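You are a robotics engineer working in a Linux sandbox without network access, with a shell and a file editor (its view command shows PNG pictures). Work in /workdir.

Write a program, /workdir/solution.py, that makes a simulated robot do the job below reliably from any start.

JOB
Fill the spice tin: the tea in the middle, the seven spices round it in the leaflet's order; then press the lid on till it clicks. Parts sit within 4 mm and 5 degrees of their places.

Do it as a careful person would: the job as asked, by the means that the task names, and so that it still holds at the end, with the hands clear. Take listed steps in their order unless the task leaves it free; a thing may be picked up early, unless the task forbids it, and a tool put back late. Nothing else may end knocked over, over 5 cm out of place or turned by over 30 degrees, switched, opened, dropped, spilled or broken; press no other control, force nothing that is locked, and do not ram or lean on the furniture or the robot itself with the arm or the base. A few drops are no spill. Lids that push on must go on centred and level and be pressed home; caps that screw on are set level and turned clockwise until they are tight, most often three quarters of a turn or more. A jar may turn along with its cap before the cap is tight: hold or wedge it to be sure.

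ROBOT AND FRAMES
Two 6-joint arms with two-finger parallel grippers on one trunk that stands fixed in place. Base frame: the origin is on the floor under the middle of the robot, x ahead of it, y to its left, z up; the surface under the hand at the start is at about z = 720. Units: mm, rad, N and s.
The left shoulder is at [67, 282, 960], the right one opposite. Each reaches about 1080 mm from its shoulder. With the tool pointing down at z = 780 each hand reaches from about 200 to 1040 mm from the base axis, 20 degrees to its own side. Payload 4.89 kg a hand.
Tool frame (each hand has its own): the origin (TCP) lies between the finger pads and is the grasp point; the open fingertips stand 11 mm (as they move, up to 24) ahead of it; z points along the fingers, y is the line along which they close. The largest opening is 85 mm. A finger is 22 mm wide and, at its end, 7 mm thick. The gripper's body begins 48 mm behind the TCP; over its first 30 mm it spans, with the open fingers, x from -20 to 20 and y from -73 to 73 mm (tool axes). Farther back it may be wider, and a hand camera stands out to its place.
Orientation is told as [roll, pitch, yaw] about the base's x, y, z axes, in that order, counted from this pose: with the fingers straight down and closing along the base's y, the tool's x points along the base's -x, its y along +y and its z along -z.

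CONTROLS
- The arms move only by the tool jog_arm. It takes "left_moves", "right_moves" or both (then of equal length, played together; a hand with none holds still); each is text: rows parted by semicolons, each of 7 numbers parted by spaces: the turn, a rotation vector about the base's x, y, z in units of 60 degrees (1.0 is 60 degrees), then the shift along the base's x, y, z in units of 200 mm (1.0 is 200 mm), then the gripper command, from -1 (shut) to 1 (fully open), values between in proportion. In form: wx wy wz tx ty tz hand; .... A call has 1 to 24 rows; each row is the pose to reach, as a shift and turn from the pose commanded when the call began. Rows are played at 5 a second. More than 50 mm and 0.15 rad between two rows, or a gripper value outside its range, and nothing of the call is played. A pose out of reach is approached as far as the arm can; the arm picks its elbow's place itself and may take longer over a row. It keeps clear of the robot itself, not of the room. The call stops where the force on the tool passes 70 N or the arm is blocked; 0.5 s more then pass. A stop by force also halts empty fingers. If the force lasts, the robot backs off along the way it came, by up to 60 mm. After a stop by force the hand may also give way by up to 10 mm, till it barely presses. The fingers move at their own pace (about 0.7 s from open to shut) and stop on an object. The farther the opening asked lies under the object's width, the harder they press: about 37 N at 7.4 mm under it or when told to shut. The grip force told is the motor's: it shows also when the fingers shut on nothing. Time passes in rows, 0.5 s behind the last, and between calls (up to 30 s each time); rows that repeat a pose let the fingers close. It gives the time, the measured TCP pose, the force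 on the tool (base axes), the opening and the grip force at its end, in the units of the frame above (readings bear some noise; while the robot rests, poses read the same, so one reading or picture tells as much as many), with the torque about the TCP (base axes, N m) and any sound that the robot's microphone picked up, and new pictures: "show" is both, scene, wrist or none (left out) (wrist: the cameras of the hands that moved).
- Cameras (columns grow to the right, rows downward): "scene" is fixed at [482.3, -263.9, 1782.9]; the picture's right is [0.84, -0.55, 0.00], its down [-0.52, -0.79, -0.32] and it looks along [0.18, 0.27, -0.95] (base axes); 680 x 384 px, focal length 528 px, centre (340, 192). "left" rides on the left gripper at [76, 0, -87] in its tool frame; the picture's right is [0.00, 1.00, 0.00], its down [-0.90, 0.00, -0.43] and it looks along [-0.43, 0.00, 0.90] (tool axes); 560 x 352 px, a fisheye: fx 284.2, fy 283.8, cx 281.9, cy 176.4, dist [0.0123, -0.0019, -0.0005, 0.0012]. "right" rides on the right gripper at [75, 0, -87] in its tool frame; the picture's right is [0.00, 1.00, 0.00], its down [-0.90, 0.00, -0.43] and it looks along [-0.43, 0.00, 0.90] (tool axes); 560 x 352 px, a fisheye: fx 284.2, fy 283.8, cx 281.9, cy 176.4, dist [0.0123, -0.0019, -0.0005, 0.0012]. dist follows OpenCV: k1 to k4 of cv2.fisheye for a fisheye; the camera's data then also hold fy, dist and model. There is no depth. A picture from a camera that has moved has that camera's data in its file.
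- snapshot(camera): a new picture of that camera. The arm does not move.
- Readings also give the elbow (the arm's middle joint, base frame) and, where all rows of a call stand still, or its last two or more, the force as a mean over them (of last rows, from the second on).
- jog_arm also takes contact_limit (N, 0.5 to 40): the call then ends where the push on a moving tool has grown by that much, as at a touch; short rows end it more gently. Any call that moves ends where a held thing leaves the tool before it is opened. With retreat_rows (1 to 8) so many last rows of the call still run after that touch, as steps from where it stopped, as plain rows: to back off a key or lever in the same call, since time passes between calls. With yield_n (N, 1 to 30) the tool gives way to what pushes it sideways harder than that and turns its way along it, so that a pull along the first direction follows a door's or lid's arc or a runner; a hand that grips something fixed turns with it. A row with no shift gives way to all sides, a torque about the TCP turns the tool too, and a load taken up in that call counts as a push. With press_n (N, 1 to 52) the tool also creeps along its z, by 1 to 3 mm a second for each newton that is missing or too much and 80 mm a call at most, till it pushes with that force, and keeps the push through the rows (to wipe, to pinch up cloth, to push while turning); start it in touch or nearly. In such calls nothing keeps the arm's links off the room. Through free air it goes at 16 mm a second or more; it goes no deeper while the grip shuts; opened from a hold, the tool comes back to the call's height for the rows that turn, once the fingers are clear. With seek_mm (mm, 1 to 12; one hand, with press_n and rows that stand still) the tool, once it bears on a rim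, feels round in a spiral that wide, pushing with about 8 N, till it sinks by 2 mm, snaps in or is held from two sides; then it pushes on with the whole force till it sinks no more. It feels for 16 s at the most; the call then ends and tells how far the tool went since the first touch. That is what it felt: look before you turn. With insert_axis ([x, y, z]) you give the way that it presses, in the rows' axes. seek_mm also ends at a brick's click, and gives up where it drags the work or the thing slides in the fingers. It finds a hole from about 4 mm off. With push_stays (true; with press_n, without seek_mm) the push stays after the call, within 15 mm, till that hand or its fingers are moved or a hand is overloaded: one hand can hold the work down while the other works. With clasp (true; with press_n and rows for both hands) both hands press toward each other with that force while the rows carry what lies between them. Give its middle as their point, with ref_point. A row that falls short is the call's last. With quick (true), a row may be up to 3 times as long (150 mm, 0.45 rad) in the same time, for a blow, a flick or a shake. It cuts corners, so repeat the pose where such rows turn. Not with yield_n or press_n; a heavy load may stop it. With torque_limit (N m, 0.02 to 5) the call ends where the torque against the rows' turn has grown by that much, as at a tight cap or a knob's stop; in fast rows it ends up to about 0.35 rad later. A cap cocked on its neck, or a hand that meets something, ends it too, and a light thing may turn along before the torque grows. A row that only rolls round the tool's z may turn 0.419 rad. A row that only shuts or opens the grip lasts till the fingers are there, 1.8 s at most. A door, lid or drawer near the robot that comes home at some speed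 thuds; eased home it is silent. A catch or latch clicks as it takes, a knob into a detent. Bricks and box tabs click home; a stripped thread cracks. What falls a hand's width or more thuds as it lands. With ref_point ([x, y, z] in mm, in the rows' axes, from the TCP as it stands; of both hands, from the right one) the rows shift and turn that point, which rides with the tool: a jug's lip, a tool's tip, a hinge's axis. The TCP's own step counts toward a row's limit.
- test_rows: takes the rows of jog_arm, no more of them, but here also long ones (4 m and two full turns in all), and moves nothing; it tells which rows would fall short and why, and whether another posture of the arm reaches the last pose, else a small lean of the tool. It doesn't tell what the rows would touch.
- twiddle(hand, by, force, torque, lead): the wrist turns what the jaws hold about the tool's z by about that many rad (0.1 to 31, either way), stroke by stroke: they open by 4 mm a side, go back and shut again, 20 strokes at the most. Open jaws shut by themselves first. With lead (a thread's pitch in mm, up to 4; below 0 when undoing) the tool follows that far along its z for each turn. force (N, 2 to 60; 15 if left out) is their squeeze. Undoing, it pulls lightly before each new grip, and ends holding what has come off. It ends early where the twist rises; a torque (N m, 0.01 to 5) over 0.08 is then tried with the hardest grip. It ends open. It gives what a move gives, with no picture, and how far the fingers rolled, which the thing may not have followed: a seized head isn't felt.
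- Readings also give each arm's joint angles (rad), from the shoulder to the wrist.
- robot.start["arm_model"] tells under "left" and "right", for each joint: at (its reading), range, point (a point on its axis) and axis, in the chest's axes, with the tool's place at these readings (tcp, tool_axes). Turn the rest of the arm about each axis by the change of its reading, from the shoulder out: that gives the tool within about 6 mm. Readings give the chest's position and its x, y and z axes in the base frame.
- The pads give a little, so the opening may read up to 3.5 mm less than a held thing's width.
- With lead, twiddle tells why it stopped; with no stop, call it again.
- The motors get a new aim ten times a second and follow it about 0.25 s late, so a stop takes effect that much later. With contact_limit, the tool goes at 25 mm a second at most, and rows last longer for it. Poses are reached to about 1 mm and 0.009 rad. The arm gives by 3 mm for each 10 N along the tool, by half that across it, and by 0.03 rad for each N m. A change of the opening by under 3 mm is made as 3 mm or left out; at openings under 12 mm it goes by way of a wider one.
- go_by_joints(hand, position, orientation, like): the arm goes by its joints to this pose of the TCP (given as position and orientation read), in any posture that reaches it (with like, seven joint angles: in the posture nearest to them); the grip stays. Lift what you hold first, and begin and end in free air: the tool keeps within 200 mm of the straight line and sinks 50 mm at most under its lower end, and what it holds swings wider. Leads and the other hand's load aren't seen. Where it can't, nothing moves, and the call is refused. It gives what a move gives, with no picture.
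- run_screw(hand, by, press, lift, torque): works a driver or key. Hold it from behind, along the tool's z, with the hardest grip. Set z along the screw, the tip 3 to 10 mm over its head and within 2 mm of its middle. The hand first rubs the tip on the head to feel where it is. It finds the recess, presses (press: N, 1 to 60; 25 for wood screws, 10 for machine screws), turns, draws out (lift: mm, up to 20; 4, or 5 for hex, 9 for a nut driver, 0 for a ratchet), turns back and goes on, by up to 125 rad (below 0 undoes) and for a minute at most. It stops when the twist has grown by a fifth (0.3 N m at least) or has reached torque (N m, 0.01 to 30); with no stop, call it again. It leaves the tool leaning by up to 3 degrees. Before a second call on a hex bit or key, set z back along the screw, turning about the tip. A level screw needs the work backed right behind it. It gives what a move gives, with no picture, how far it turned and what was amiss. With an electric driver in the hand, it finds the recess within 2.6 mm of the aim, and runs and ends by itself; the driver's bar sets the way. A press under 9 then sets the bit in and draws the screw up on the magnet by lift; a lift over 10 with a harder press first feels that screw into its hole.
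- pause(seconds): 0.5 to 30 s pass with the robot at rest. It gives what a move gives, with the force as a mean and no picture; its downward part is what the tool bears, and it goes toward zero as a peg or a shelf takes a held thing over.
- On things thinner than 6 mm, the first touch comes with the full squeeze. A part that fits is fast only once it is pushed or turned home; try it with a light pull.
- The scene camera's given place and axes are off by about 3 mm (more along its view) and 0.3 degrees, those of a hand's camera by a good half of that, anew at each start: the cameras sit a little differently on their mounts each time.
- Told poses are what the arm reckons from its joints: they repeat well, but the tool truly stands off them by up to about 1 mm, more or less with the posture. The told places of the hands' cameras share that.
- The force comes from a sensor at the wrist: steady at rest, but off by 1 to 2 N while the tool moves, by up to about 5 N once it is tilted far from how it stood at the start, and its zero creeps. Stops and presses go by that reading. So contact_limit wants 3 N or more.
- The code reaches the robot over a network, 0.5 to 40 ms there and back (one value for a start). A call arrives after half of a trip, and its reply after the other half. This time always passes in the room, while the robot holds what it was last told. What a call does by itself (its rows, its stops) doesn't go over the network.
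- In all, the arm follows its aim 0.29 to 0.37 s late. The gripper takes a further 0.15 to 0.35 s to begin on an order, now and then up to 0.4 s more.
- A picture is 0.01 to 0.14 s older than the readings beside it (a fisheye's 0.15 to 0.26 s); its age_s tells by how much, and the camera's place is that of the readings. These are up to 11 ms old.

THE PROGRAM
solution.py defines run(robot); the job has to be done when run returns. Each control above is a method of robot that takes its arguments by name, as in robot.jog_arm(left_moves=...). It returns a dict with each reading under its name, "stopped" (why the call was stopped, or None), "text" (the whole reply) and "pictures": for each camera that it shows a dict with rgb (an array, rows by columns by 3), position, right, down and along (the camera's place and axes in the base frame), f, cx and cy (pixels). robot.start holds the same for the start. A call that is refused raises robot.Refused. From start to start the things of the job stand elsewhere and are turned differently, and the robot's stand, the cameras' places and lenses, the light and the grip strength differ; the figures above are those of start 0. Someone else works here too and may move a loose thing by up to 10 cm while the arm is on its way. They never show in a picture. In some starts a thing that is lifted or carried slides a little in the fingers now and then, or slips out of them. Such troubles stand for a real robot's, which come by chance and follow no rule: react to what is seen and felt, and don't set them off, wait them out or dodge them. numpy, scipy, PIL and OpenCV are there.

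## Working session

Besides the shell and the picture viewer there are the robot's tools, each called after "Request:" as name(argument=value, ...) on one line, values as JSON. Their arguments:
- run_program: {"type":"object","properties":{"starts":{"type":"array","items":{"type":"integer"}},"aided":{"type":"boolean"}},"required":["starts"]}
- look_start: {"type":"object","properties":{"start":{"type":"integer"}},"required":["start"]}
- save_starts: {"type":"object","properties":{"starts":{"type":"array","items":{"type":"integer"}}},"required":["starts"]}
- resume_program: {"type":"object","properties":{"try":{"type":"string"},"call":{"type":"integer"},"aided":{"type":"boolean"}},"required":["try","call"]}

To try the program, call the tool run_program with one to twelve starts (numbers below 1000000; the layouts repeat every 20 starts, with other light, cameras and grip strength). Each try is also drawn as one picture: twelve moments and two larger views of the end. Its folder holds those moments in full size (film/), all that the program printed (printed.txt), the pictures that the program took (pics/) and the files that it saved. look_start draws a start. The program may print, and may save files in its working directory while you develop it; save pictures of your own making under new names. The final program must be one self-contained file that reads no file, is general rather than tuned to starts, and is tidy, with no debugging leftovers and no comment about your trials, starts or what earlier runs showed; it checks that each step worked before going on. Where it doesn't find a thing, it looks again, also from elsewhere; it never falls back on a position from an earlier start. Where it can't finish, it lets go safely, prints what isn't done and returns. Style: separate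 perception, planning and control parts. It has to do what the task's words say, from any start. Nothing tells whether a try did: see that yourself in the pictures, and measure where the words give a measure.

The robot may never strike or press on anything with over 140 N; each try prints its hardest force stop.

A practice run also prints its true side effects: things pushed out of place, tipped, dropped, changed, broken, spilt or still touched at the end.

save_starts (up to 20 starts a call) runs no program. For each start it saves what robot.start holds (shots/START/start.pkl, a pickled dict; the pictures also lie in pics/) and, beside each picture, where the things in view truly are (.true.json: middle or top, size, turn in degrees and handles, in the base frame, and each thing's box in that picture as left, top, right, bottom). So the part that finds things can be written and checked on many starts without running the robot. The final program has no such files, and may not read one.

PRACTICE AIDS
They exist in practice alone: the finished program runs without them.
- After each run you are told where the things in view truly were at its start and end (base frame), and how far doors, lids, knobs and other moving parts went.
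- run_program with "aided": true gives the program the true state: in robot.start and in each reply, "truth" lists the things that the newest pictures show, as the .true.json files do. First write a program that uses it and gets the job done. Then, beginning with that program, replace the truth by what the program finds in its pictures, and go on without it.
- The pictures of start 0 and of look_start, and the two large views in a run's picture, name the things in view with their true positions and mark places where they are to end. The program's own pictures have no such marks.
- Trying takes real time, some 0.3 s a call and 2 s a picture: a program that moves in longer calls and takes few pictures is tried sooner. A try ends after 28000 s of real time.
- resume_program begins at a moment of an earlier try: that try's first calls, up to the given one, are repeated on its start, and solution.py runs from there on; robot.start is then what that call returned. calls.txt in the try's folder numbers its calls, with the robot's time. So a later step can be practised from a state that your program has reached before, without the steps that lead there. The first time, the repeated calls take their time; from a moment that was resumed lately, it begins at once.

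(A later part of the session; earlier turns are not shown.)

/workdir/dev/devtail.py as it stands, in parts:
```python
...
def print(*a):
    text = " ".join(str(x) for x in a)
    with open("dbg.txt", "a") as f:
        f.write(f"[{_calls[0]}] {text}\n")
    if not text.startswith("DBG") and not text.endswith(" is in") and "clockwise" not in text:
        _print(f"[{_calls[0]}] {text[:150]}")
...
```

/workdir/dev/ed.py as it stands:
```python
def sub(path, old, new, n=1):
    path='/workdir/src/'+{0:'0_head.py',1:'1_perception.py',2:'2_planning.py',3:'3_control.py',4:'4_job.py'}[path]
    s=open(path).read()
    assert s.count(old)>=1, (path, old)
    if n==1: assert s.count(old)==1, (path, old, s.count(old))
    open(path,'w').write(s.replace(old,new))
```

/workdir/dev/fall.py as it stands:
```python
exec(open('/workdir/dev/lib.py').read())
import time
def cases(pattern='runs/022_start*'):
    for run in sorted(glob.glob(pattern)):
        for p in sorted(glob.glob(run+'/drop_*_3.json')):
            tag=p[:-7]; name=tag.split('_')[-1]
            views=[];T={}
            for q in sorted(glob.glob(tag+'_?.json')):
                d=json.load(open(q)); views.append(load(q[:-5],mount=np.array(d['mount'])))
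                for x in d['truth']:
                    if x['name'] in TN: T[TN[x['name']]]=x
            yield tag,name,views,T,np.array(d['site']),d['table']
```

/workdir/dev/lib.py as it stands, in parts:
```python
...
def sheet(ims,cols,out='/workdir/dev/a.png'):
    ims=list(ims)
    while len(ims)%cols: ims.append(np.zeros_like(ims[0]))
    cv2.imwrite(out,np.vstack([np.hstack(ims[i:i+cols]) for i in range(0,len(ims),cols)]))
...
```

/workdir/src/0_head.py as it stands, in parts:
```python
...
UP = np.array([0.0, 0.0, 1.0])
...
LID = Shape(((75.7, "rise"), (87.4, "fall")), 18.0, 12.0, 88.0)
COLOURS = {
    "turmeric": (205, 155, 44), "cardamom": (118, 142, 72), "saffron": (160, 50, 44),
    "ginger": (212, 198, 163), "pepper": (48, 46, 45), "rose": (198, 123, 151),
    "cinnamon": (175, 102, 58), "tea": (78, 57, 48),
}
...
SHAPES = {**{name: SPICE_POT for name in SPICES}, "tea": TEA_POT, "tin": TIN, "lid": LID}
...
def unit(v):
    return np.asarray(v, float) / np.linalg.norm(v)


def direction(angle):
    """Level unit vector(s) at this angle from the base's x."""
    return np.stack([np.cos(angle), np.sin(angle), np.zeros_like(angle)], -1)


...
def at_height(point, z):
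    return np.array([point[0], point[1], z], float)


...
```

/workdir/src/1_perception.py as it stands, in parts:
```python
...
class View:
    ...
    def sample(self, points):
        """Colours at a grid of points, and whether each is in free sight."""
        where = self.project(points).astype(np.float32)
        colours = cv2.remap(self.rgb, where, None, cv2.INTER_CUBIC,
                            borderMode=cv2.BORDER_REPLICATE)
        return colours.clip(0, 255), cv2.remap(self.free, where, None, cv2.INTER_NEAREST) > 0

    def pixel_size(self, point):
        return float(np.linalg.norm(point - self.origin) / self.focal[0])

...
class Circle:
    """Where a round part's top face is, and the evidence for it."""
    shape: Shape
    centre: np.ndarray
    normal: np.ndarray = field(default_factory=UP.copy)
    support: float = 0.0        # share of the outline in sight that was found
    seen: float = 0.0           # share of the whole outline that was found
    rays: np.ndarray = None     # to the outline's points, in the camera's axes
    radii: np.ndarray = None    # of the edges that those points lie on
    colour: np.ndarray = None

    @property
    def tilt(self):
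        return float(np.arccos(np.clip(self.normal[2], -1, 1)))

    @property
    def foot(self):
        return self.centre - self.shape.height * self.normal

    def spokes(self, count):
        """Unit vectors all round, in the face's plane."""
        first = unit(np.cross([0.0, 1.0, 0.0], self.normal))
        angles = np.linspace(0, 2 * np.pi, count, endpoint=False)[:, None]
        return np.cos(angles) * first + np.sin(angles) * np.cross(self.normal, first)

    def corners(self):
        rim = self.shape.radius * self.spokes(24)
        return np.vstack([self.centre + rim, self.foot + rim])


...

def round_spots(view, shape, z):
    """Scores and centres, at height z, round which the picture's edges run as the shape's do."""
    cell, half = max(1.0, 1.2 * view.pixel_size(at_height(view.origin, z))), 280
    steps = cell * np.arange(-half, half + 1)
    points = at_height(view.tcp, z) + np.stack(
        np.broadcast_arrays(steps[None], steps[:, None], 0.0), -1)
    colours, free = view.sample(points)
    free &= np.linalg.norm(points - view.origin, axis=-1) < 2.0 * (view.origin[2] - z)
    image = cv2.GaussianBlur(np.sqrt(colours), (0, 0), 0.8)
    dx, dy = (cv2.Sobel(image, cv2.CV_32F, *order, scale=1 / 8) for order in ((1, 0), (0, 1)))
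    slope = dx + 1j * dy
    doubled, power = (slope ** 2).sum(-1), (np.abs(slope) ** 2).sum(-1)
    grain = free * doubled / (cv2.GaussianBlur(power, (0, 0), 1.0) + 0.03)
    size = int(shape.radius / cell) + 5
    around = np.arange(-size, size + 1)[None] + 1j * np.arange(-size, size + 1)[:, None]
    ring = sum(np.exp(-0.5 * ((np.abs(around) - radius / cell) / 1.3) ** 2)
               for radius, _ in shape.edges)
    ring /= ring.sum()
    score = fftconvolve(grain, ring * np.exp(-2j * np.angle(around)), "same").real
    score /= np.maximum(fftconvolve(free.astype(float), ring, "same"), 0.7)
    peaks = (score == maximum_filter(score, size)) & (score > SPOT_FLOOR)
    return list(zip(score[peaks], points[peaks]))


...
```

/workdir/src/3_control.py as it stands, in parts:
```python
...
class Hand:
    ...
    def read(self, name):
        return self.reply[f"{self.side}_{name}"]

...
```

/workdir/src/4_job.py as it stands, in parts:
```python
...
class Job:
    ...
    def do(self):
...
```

View /tmp/s.png

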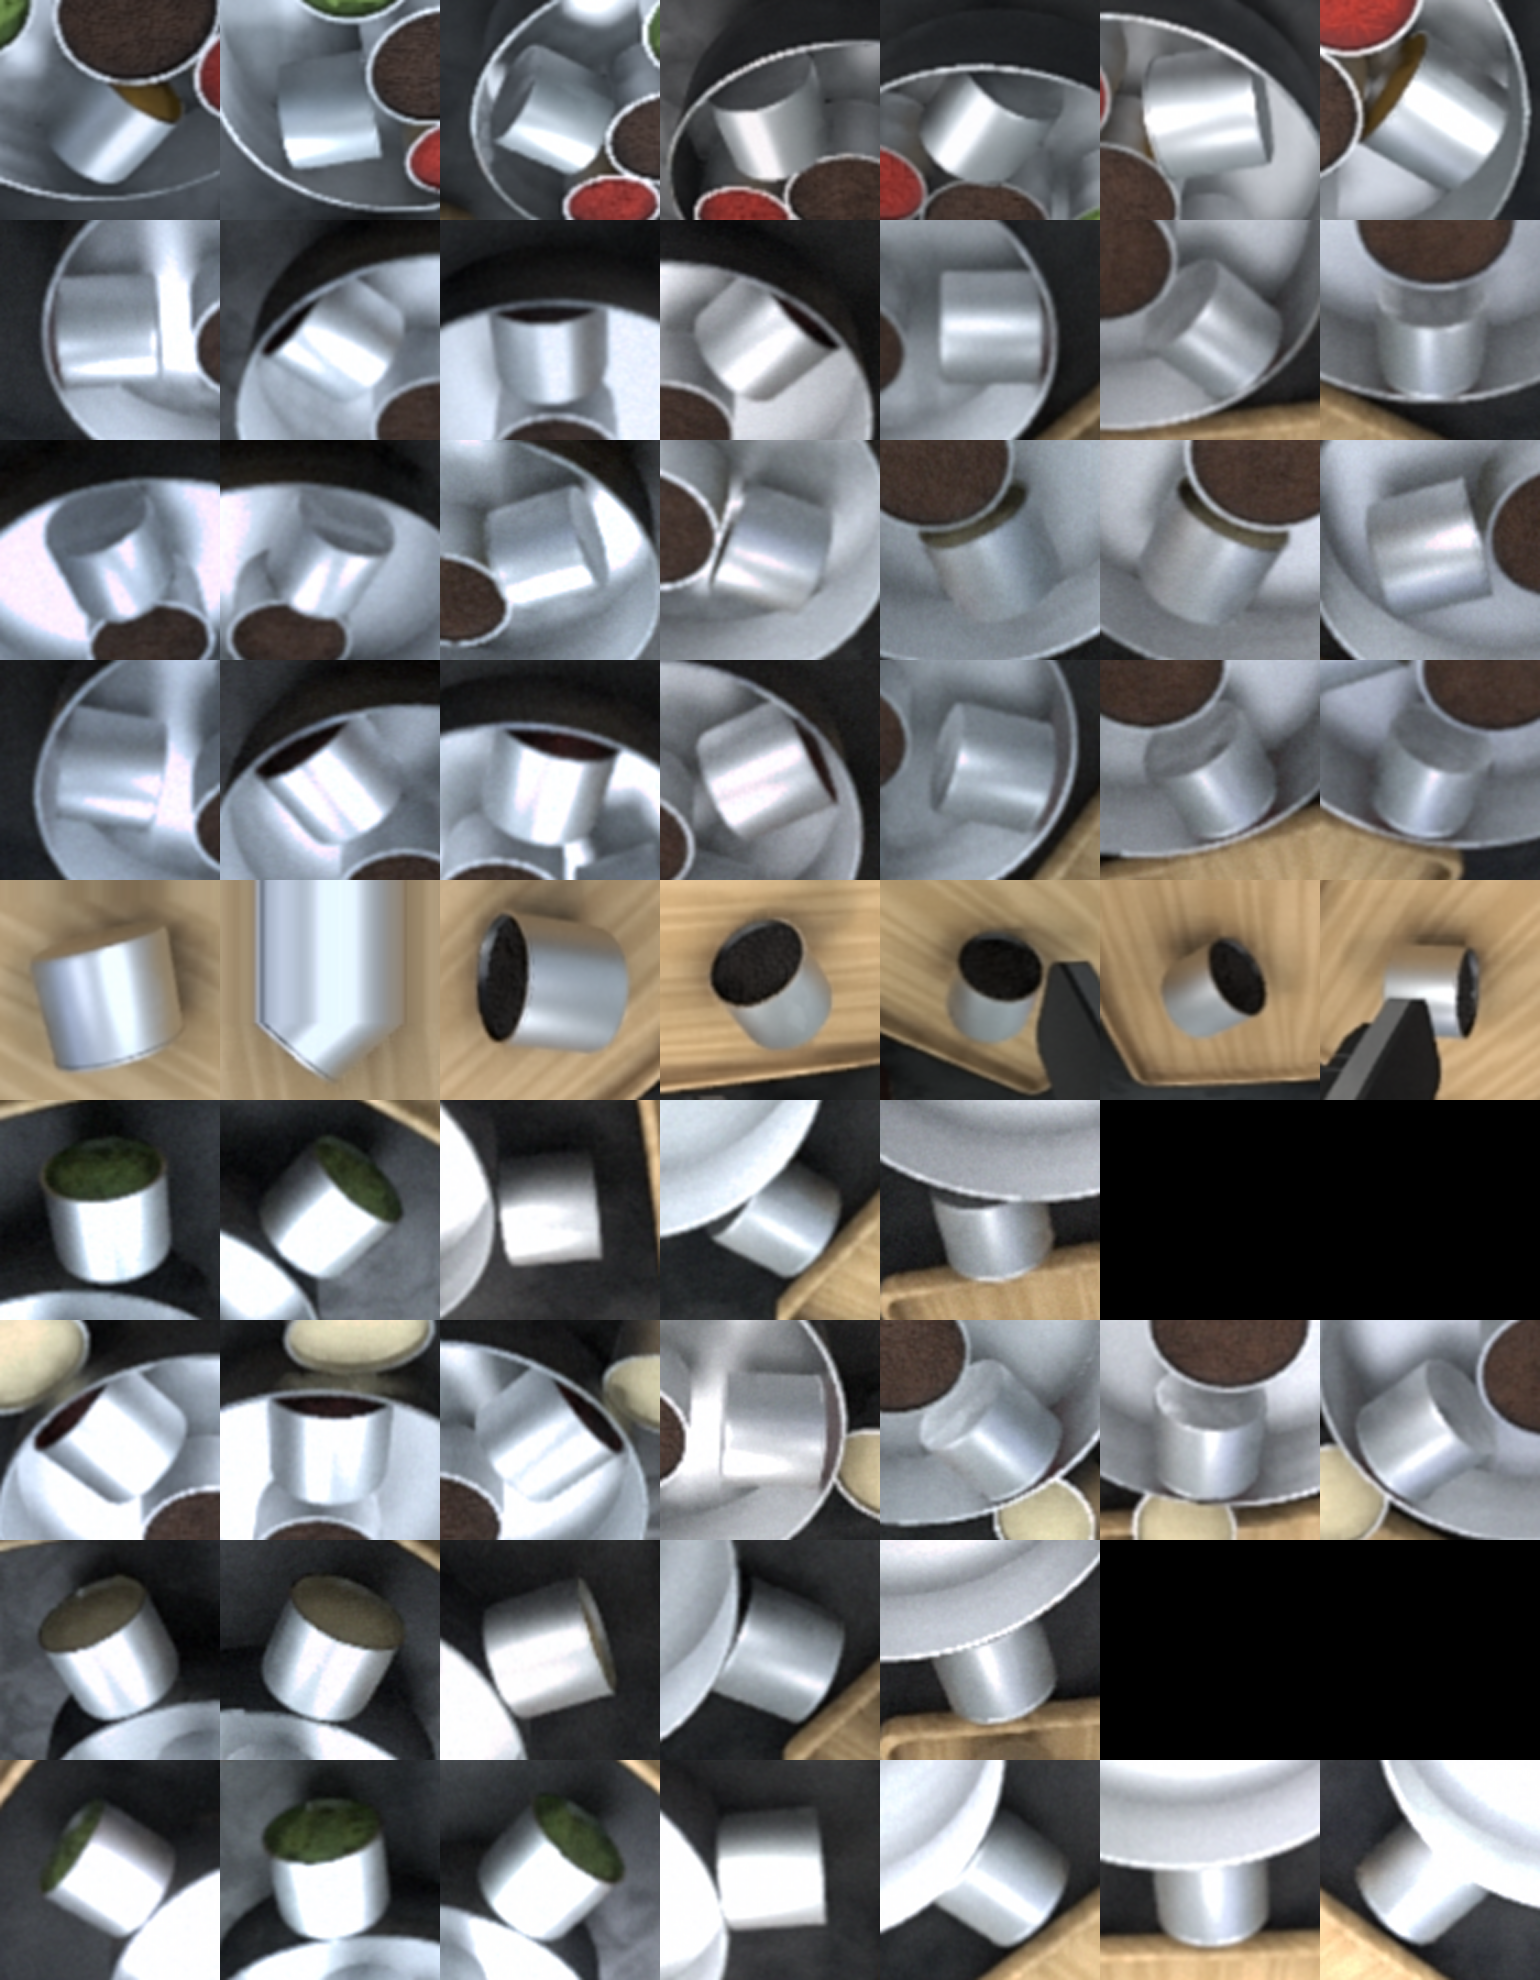

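```bash
cd /workdir && export OMP_NUM_THREADS=1 OPENBLAS_NUM_THREADS=1 && python - <<'EOF'
exec(open('/workdir/dev/ed.py').read())
sub(1,'''        first = unit(np.cross([0.0, 1.0, 0.0], self.normal))
''','''        first = unit(np.cross([0.0, 1.0, 0.0] if abs(self.normal[1]) < 0.9 else UP, self.normal))
''')
sub(1,'''    def spokes(self, count):''','''    @property
    def middle(self):
        return (self.centre + self.foot) / 2

    def spokes(self, count):''')
sub(1,'''def round_spots(view, shape, z):
    """Scores and centres, at height z, round which the picture's edges run as the shape's do."""
    cell, half = max(1.0, 1.2 * view.pixel_size(at_height(view.origin, z))), 280
    steps = cell * np.arange(-half, half + 1)
    points = at_height(view.tcp, z) + np.stack(
        np.broadcast_arrays(steps[None], steps[:, None], 0.0), -1)
    colours, free = view.sample(points)
    free &= np.linalg.norm(points - view.origin, axis=-1) < 2.0 * (view.origin[2] - z)
    image = cv2.GaussianBlur(np.sqrt(colours), (0, 0), 0.8)
    dx, dy = (cv2.Sobel(image, cv2.CV_32F, *order, scale=1 / 8) for order in ((1, 0), (0, 1)))
    slope = dx + 1j * dy
    doubled, power = (slope ** 2).sum(-1), (np.abs(slope) ** 2).sum(-1)
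    grain = free * doubled / (cv2.GaussianBlur(power, (0, 0), 1.0) + 0.03)
    size = int(shape.radius / cell) + 5
''','''def level_grid(middle, cell, half):
    steps = cell * np.arange(-half, half + 1)
    return middle + np.stack(np.broadcast_arrays(steps[None], steps[:, None], 0.0), -1)


def edge_grain(view, points, spread=1.0):
    """The picture's edges on a level grid, as complex numbers at twice their normals' angle.

    Each is measured against the edges within `spread` cells, so faint ones count as well.
    """
    colours, free = view.sample(points)
    sight = view.origin - points
    free &= np.linalg.norm(sight, axis=-1) < 2.0 * sight[..., 2]
    image = cv2.GaussianBlur(np.sqrt(colours), (0, 0), 0.8)
    dx, dy = (cv2.Sobel(image, cv2.CV_32F, *order, scale=1 / 8) for order in ((1, 0), (0, 1)))
    slope = dx + 1j * dy
    doubled, power = (slope ** 2).sum(-1), (np.abs(slope) ** 2).sum(-1)
    return free * doubled / (cv2.GaussianBlur(power, (0, 0), spread) + 0.03), free


def round_spots(view, shape, z):
    """Scores and centres, at height z, round which the picture's edges run as the shape's do."""
    cell = max(1.0, 1.2 * view.pixel_size(at_height(view.origin, z)))
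    points = level_grid(at_height(view.tcp, z), cell, 280)
    grain, free = edge_grain(view, points)
    size = int(shape.radius / cell) + 5
''')
EOF
cat > dev/finder.py <<'EOF'
from scipy.ndimage import gaussian_filter
from scipy.optimize import minimize
class OutlineMatcher:
    """Tells how well a part in any pose fits the edges in several views of one site."""
    HALF = 260

    def __init__(self, views, site):
        self.site = site
        self.origins = [view.origin for view in views]
        grid = level_grid(site, 1.0, self.HALF)
        self.grains = [edge_grain(view, grid, SPREAD)[0] for view in views]
        self.blur(0)

    def blur(self, width):
        self.blurred = [gaussian_filter(g, width).astype(np.complex64) for g in self.grains]

    def score(self, part, shifts, spokes_count=16):
        """The fit of the part when moved by each of the level shifts."""
        spokes = part.spokes(spokes_count)
        around = np.cross(part.normal, spokes)
        R = part.shape.radius
        if part.shape is LID:
            curves = [(part.centre + r * spokes, around, part.normal) for r, _ in part.shape.edges]
        else:
            curves = [(part.centre + R * spokes, around, part.normal), (part.foot + R * spokes, around, -part.normal),
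                      (part.middle + R * spokes, np.tile(part.normal, (spokes_count, 1)), 0 * UP)]
        points = np.vstack([c[0] for c in curves]); tangents = np.vstack([c[1] for c in curves])
        faces = np.repeat([c[2] for c in curves], spokes_count, axis=0); walls = np.tile(spokes, (len(curves), 1))
        total = 0.0; count = 0
        flat = lambda v: (v[..., 0] + 1j * v[..., 1]).astype(np.complex64)
        for origin, grain in zip(self.origins, self.blurred):
            sight = unit(origin - part.middle - shifts.mean(0))
            shown = ((faces @ sight > 0.05) | (walls @ sight > -0.2)) & (points[:, 2] > part.middle[2] - LOWCUT)
            p, t = points[shown], tangents[shown]
            depth = (origin[2] - p[:, 2]).astype(np.float32)
            out = flat(p - origin) + flat(shifts)[:, None]
            along = flat(t) + out * (t[:, 2] / depth).astype(np.float32)
            at = out * ((origin[2] - self.site[2]) / depth).astype(np.float32) + flat(origin - self.site) + np.complex64(self.HALF * (1 + 1j))
            g = cv2.remap(grain.view(np.float32).reshape(*grain.shape, 2), np.ascontiguousarray(at).view(np.float32).reshape(*at.shape, 2), None, cv2.INTER_LINEAR).view(np.complex64)[..., 0]
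            total = total - (g * np.conj(along) / along).real.sum(1)
            count += shown.sum()
        return total / count
SPREAD=2.0; LOWCUT=12; BLUR=1.5

def find_fallen(views, shape, site, standing, table_z):
    m = OutlineMatcher(views, at_height(site, table_z + 35))
    m.blur(BLUR)
    shifts = level_grid(np.zeros(3), 4.0, 35).reshape(-1, 3)
    cands = []
    tilts = (0, 8, 16, 24, 32) if shape is LID else (0, 22, 45, 67, 90)
    step = np.radians(8 if shape is LID else 20)
    for tilt in np.radians(tilts):
        n = max(1, int(round(2 * np.pi * np.sin(tilt) / step)))
        for az in np.arange(n) * 2 * np.pi / n:
            if tilt > 1.5 and az >= np.pi: continue
            normal = np.sin(tilt) * direction(az) + np.cos(tilt) * UP
            low = shape.height / 2 * np.cos(tilt) + shape.radius * np.sin(tilt)
            for rest in (3, 12, 22, 32, 43):
                part = Circle(shape, at_height(site, table_z + rest + low) + shape.height / 2 * normal, normal)
                s = m.score(part, shifts)
                for o in standing:
                    s[np.linalg.norm(part.middle + shifts - o.middle, axis=1) < 30] = -1
                k = s.argmax()
                cands.append((s[k], replace(part, centre=part.centre + shifts[k])))
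    cands.sort(key=lambda c: -c[0])
    m.blur(0.7)
    res = []
    for s0, part in cands[:8]:
        side = part.spokes(4)[:2]
        def moved(x):
            normal = unit(part.normal + x[3:] @ side / shape.radius)
            return Circle(shape, part.middle + x[:3] + shape.height / 2 * normal, normal)
        r = minimize(lambda x: -m.score(moved(x), np.zeros((1, 3)), 36)[0], np.zeros(5), method="Nelder-Mead",
                     options={"initial_simplex": np.vstack([np.zeros(5), 3 * np.eye(5)]) - 0.5, "xatol": 0.2, "fatol": 0.002})
        res.append((-r.fun, s0, moved(r.x)))
    return sorted(res, key=lambda c: -c[0])
EOF
cat > dev/t16.py <<'EOF'
exec(open('/workdir/dev/fall.py').read()); exec(open('/workdir/dev/finder.py').read())
for a in sys.argv[2:]: exec(a)
for tag,name,views,T,site,table in cases():
    if name not in T: continue
    if sys.argv[1]=='lying' and (name=='lid' or T[name]['tilt']<10): continue
    if sys.argv[1]=='lid' and name!='lid': continue
    if sys.argv[1]=='up' and (name=='lid' or T[name]['tilt']>=10): continue
    standing=[Circle(SHAPES[n],np.array(x['centre'])+19*UP) for n,x in T.items() if n in COLOURS and n!=name] if name!='lid' else []
    t=time.time(); res=find_fallen(views,SHAPES[name],site,standing,table)
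    ref=lambda c: c.middle if name!='lid' else c.centre+6.5*c.normal
    err=[ref(c)-T[name]['centre'] for _,_,c in res]
    wrong=[round(r[0],2) for r,e in zip(res,err) if np.linalg.norm(e)>7]
    print(tag[9:],T[name]['tilt'],'->',round(np.degrees(res[0][2].tilt)),err[0].round(1),round(res[0][0],2),round(res[0][1],2),'wrong',wrong[:2],len(wrong),round(time.time()-t,1))
EOF
python dev/t16.py lying
```

```text
start20/drop_turmeric 90 -> 89 [ 0.   0.2 -0.7] 0.77 0.3 wrong [np.float64(0.42), np.float64(0.41)] 4 3.9
start22/drop_saffron 90 -> 92 [-0.1 -0.3 -1.4] 0.74 0.27 wrong [] 0 3.8
start23/drop_ginger 90 -> 92 [ 0.2 -1.2 -1.4] 0.78 0.26 wrong [np.float64(0.32)] 1 3.5
start23/drop_saffron 90 -> 92 [-0.5  0.1 -2. ] 0.82 0.32 wrong [] 0 3.5
start24/drop_cinnamon 14 -> 15 [-0.2  0.2 -2. ] 0.97 0.52 wrong [] 0 3.5
start24/drop_pepper 90 -> 91 [-2.2 -0.7 -2.4] 0.75 0.3 wrong [np.float64(0.33), np.float64(0.29)] 2 3.8
start27/drop_cardamom 90 -> 89 [-0.9  0.6 -1.6] 0.95 0.45 wrong [np.float64(0.54), np.float64(0.53)] 4 2.6
start29/drop_ginger 29 -> 28 [ 0.5 -0.1  0.9] 0.9 0.43 wrong [] 0 3.6
start29/drop_saffron 90 -> 89 [-0.1  0.6 -1.6] 0.84 0.28 wrong [np.float64(0.26)] 1 3.8
start31/drop_ginger 90 -> 89 [-0.5  0.9 -1.8] 0.97 0.4 wrong [np.float64(0.38), np.float64(0.36)] 2 2.8
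start33/drop_cardamom 90 -> 89 [-1.5  1.4 -0.6] 0.93 0.28 wrong [np.float64(0.44), np.float64(0.42)] 3 3.7
```

```bash
cd /workdir && export OMP_NUM_THREADS=1 OPENBLAS_NUM_THREADS=1 && sed -i 's/wrong=\[round(r\[0\],2)/wrong=[round(float(r[0]),2)/' dev/t16.py && python dev/t16.py lid; python dev/t16.py up
```

```text
start20/drop_lid 13 -> 13 [-0.9 -0.9  0.4] 1.58 0.64 wrong [] 0 3.8
start21/drop_lid 7 -> 7 [-0.3 -0.  -0.9] 1.66 0.99 wrong [0.82, 0.74] 3 1.7
start22/drop_lid 9 -> 9 [ 1.2 -1.  -0. ] 1.46 0.57 wrong [0.71] 1 3.8
start23/drop_lid 14 -> 14 [ 0.1 -0.2 -0.2] 1.53 0.53 wrong [] 0 4.2
start24/drop_lid 15 -> 16 [0.2 0.7 0.3] 1.58 0.52 wrong [0.74] 1 4.4
start25/drop_lid 13 -> 13 [-0.4 -0.5  0.7] 1.54 0.48 wrong [] 0 4.3
start27/drop_lid 9 -> 9 [-0.  -0.1 -0.2] 1.54 0.63 wrong [0.79, 0.78] 3 3.1
start29/drop_lid 13 -> 13 [0.2 0.5 0.7] 1.64 0.53 wrong [] 0 4.7
start31/drop_lid 0 -> 0 [ 0.   0.7 -0.2] 1.65 0.62 wrong [0.81, 0.8] 3 1.9
start33/drop_lid 26 -> 26 [-0.8 -0.1  0.3] 1.47 0.76 wrong [0.59, 0.55] 2 4.8
start20/drop_cardamom 0 -> 2 [-1.3 -0.6 -1.9] 0.92 0.31 wrong [] 0 6.1
start20/drop_cinnamon 0 -> 1 [-0.9 -0.  -1.8] 0.82 0.61 wrong [] 0 6.0
start21/drop_cardamom 0 -> 2 [ 0.6 -1.2 -1.4] 1.08 0.31 wrong [0.4, 0.4] 2 4.4
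start21/drop_cinnamon 0 -> 6 [-1.3 -0.7 -2.5] 0.85 0.38 wrong [0.53, 0.45] 2 4.3
start21/drop_turmeric 0 -> 6 [-1.4  0.6 -2.7] 0.86 0.37 wrong [] 0 4.6
start22/drop_cardamom 0 -> 1 [ 0.4 -0.7 -2.5] 0.8 0.64 wrong [] 0 5.9
start23/drop_cardamom 0 -> 1 [-0.8 -0.3 -2.8] 0.82 0.4 wrong [] 0 6.3
start24/drop_rose 0 -> 4 [-0.3  0.4 -2.7] 0.84 0.38 wrong [] 0 6.1
start25/drop_cinnamon 0 -> 5 [ 1.2  0.7 -0.2] 0.98 0.33 wrong [0.47] 1 6.3
start25/drop_pepper 0 -> 7 [-0.7 -1.  -2.3] 0.72 0.47 wrong [0.66, 0.65] 3 5.9
start25/drop_rose 0 -> 5 [-0.2  0.1 -2.2] 0.79 0.33 wrong [] 0 6.5
start27/drop_cinnamon 0 -> 1 [-0.3 -0.  -2.8] 0.82 0.64 wrong [0.46] 1 4.2
start27/drop_turmeric 0 -> 3 [-1.5 -0.5 -1.1] 0.82 0.37 wrong [] 0 6.1
start29/drop_cardamom 0 -> 1 [ 0.1  0.5 -2.5] 0.8 0.66 wrong [] 0 6.2
start31/drop_cardamom 0 -> 1 [-0.   1.  -3.3] 0.82 0.56 wrong [] 0 6.6
start31/drop_saffron 0 -> 5 [-0.2  0.4 -2.8] 0.97 0.35 wrong [] 0 4.6
start33/drop_cinnamon 0 -> 3 [ 0.5 -1.  -0.4] 0.84 0.39 wrong [] 0 6.5
start33/drop_turmeric 0 -> 7 [-0.7  0.8 -2. ] 0.83 0.42 wrong [] 0 6.4
```

```bash
cd /workdir && export OMP_NUM_THREADS=1 OPENBLAS_NUM_THREADS=1 && cat > dev/t17.py <<'EOF'
exec(open('/workdir/dev/fall.py').read()); exec(open('/workdir/dev/finder.py').read())
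rows=[];store=[]
for tag,name,views,T,site,table in cases():
    if name not in T or name=='lid' or T[name]['tilt']<60: continue
    standing=[Circle(SHAPES[n],np.array(x['centre'])+19*UP) for n,x in T.items() if n in COLOURS and n!=name]
    part=find_fallen(views,SHAPES[name],site,standing,table)[0][2]
    store.append((tag,part.centre,part.normal))
    row=[]
    for end in (part,Circle(part.shape,part.foot,-part.normal)):
        up=unit(UP-end.normal*end.normal[2]); side=np.cross(up,end.normal)
        g=np.linspace(-28,28,84)
        pts=end.centre-g[:,None,None]*up+g[None,:,None]*side
        vs=sorted(views,key=lambda v:-unit(v.origin-end.centre)@end.normal)[:3]
        for v in vs:
            im=v.sample(pts)[0].astype(np.uint8).copy()
            if unit(v.origin-end.centre)@end.normal<0.15: im[:]=0
            cv2.circle(im,(42,42),35,(255,0,255)); row.append(cv2.resize(im,None,fx=1.5,fy=1.5)[...,::-1])
    rows+=row
pickle.dump(store,open('/tmp/lying.pkl','wb'))
sheet(rows,6,'/tmp/s.png')
EOF
python dev/t17.py
```

```text
(no output)
```

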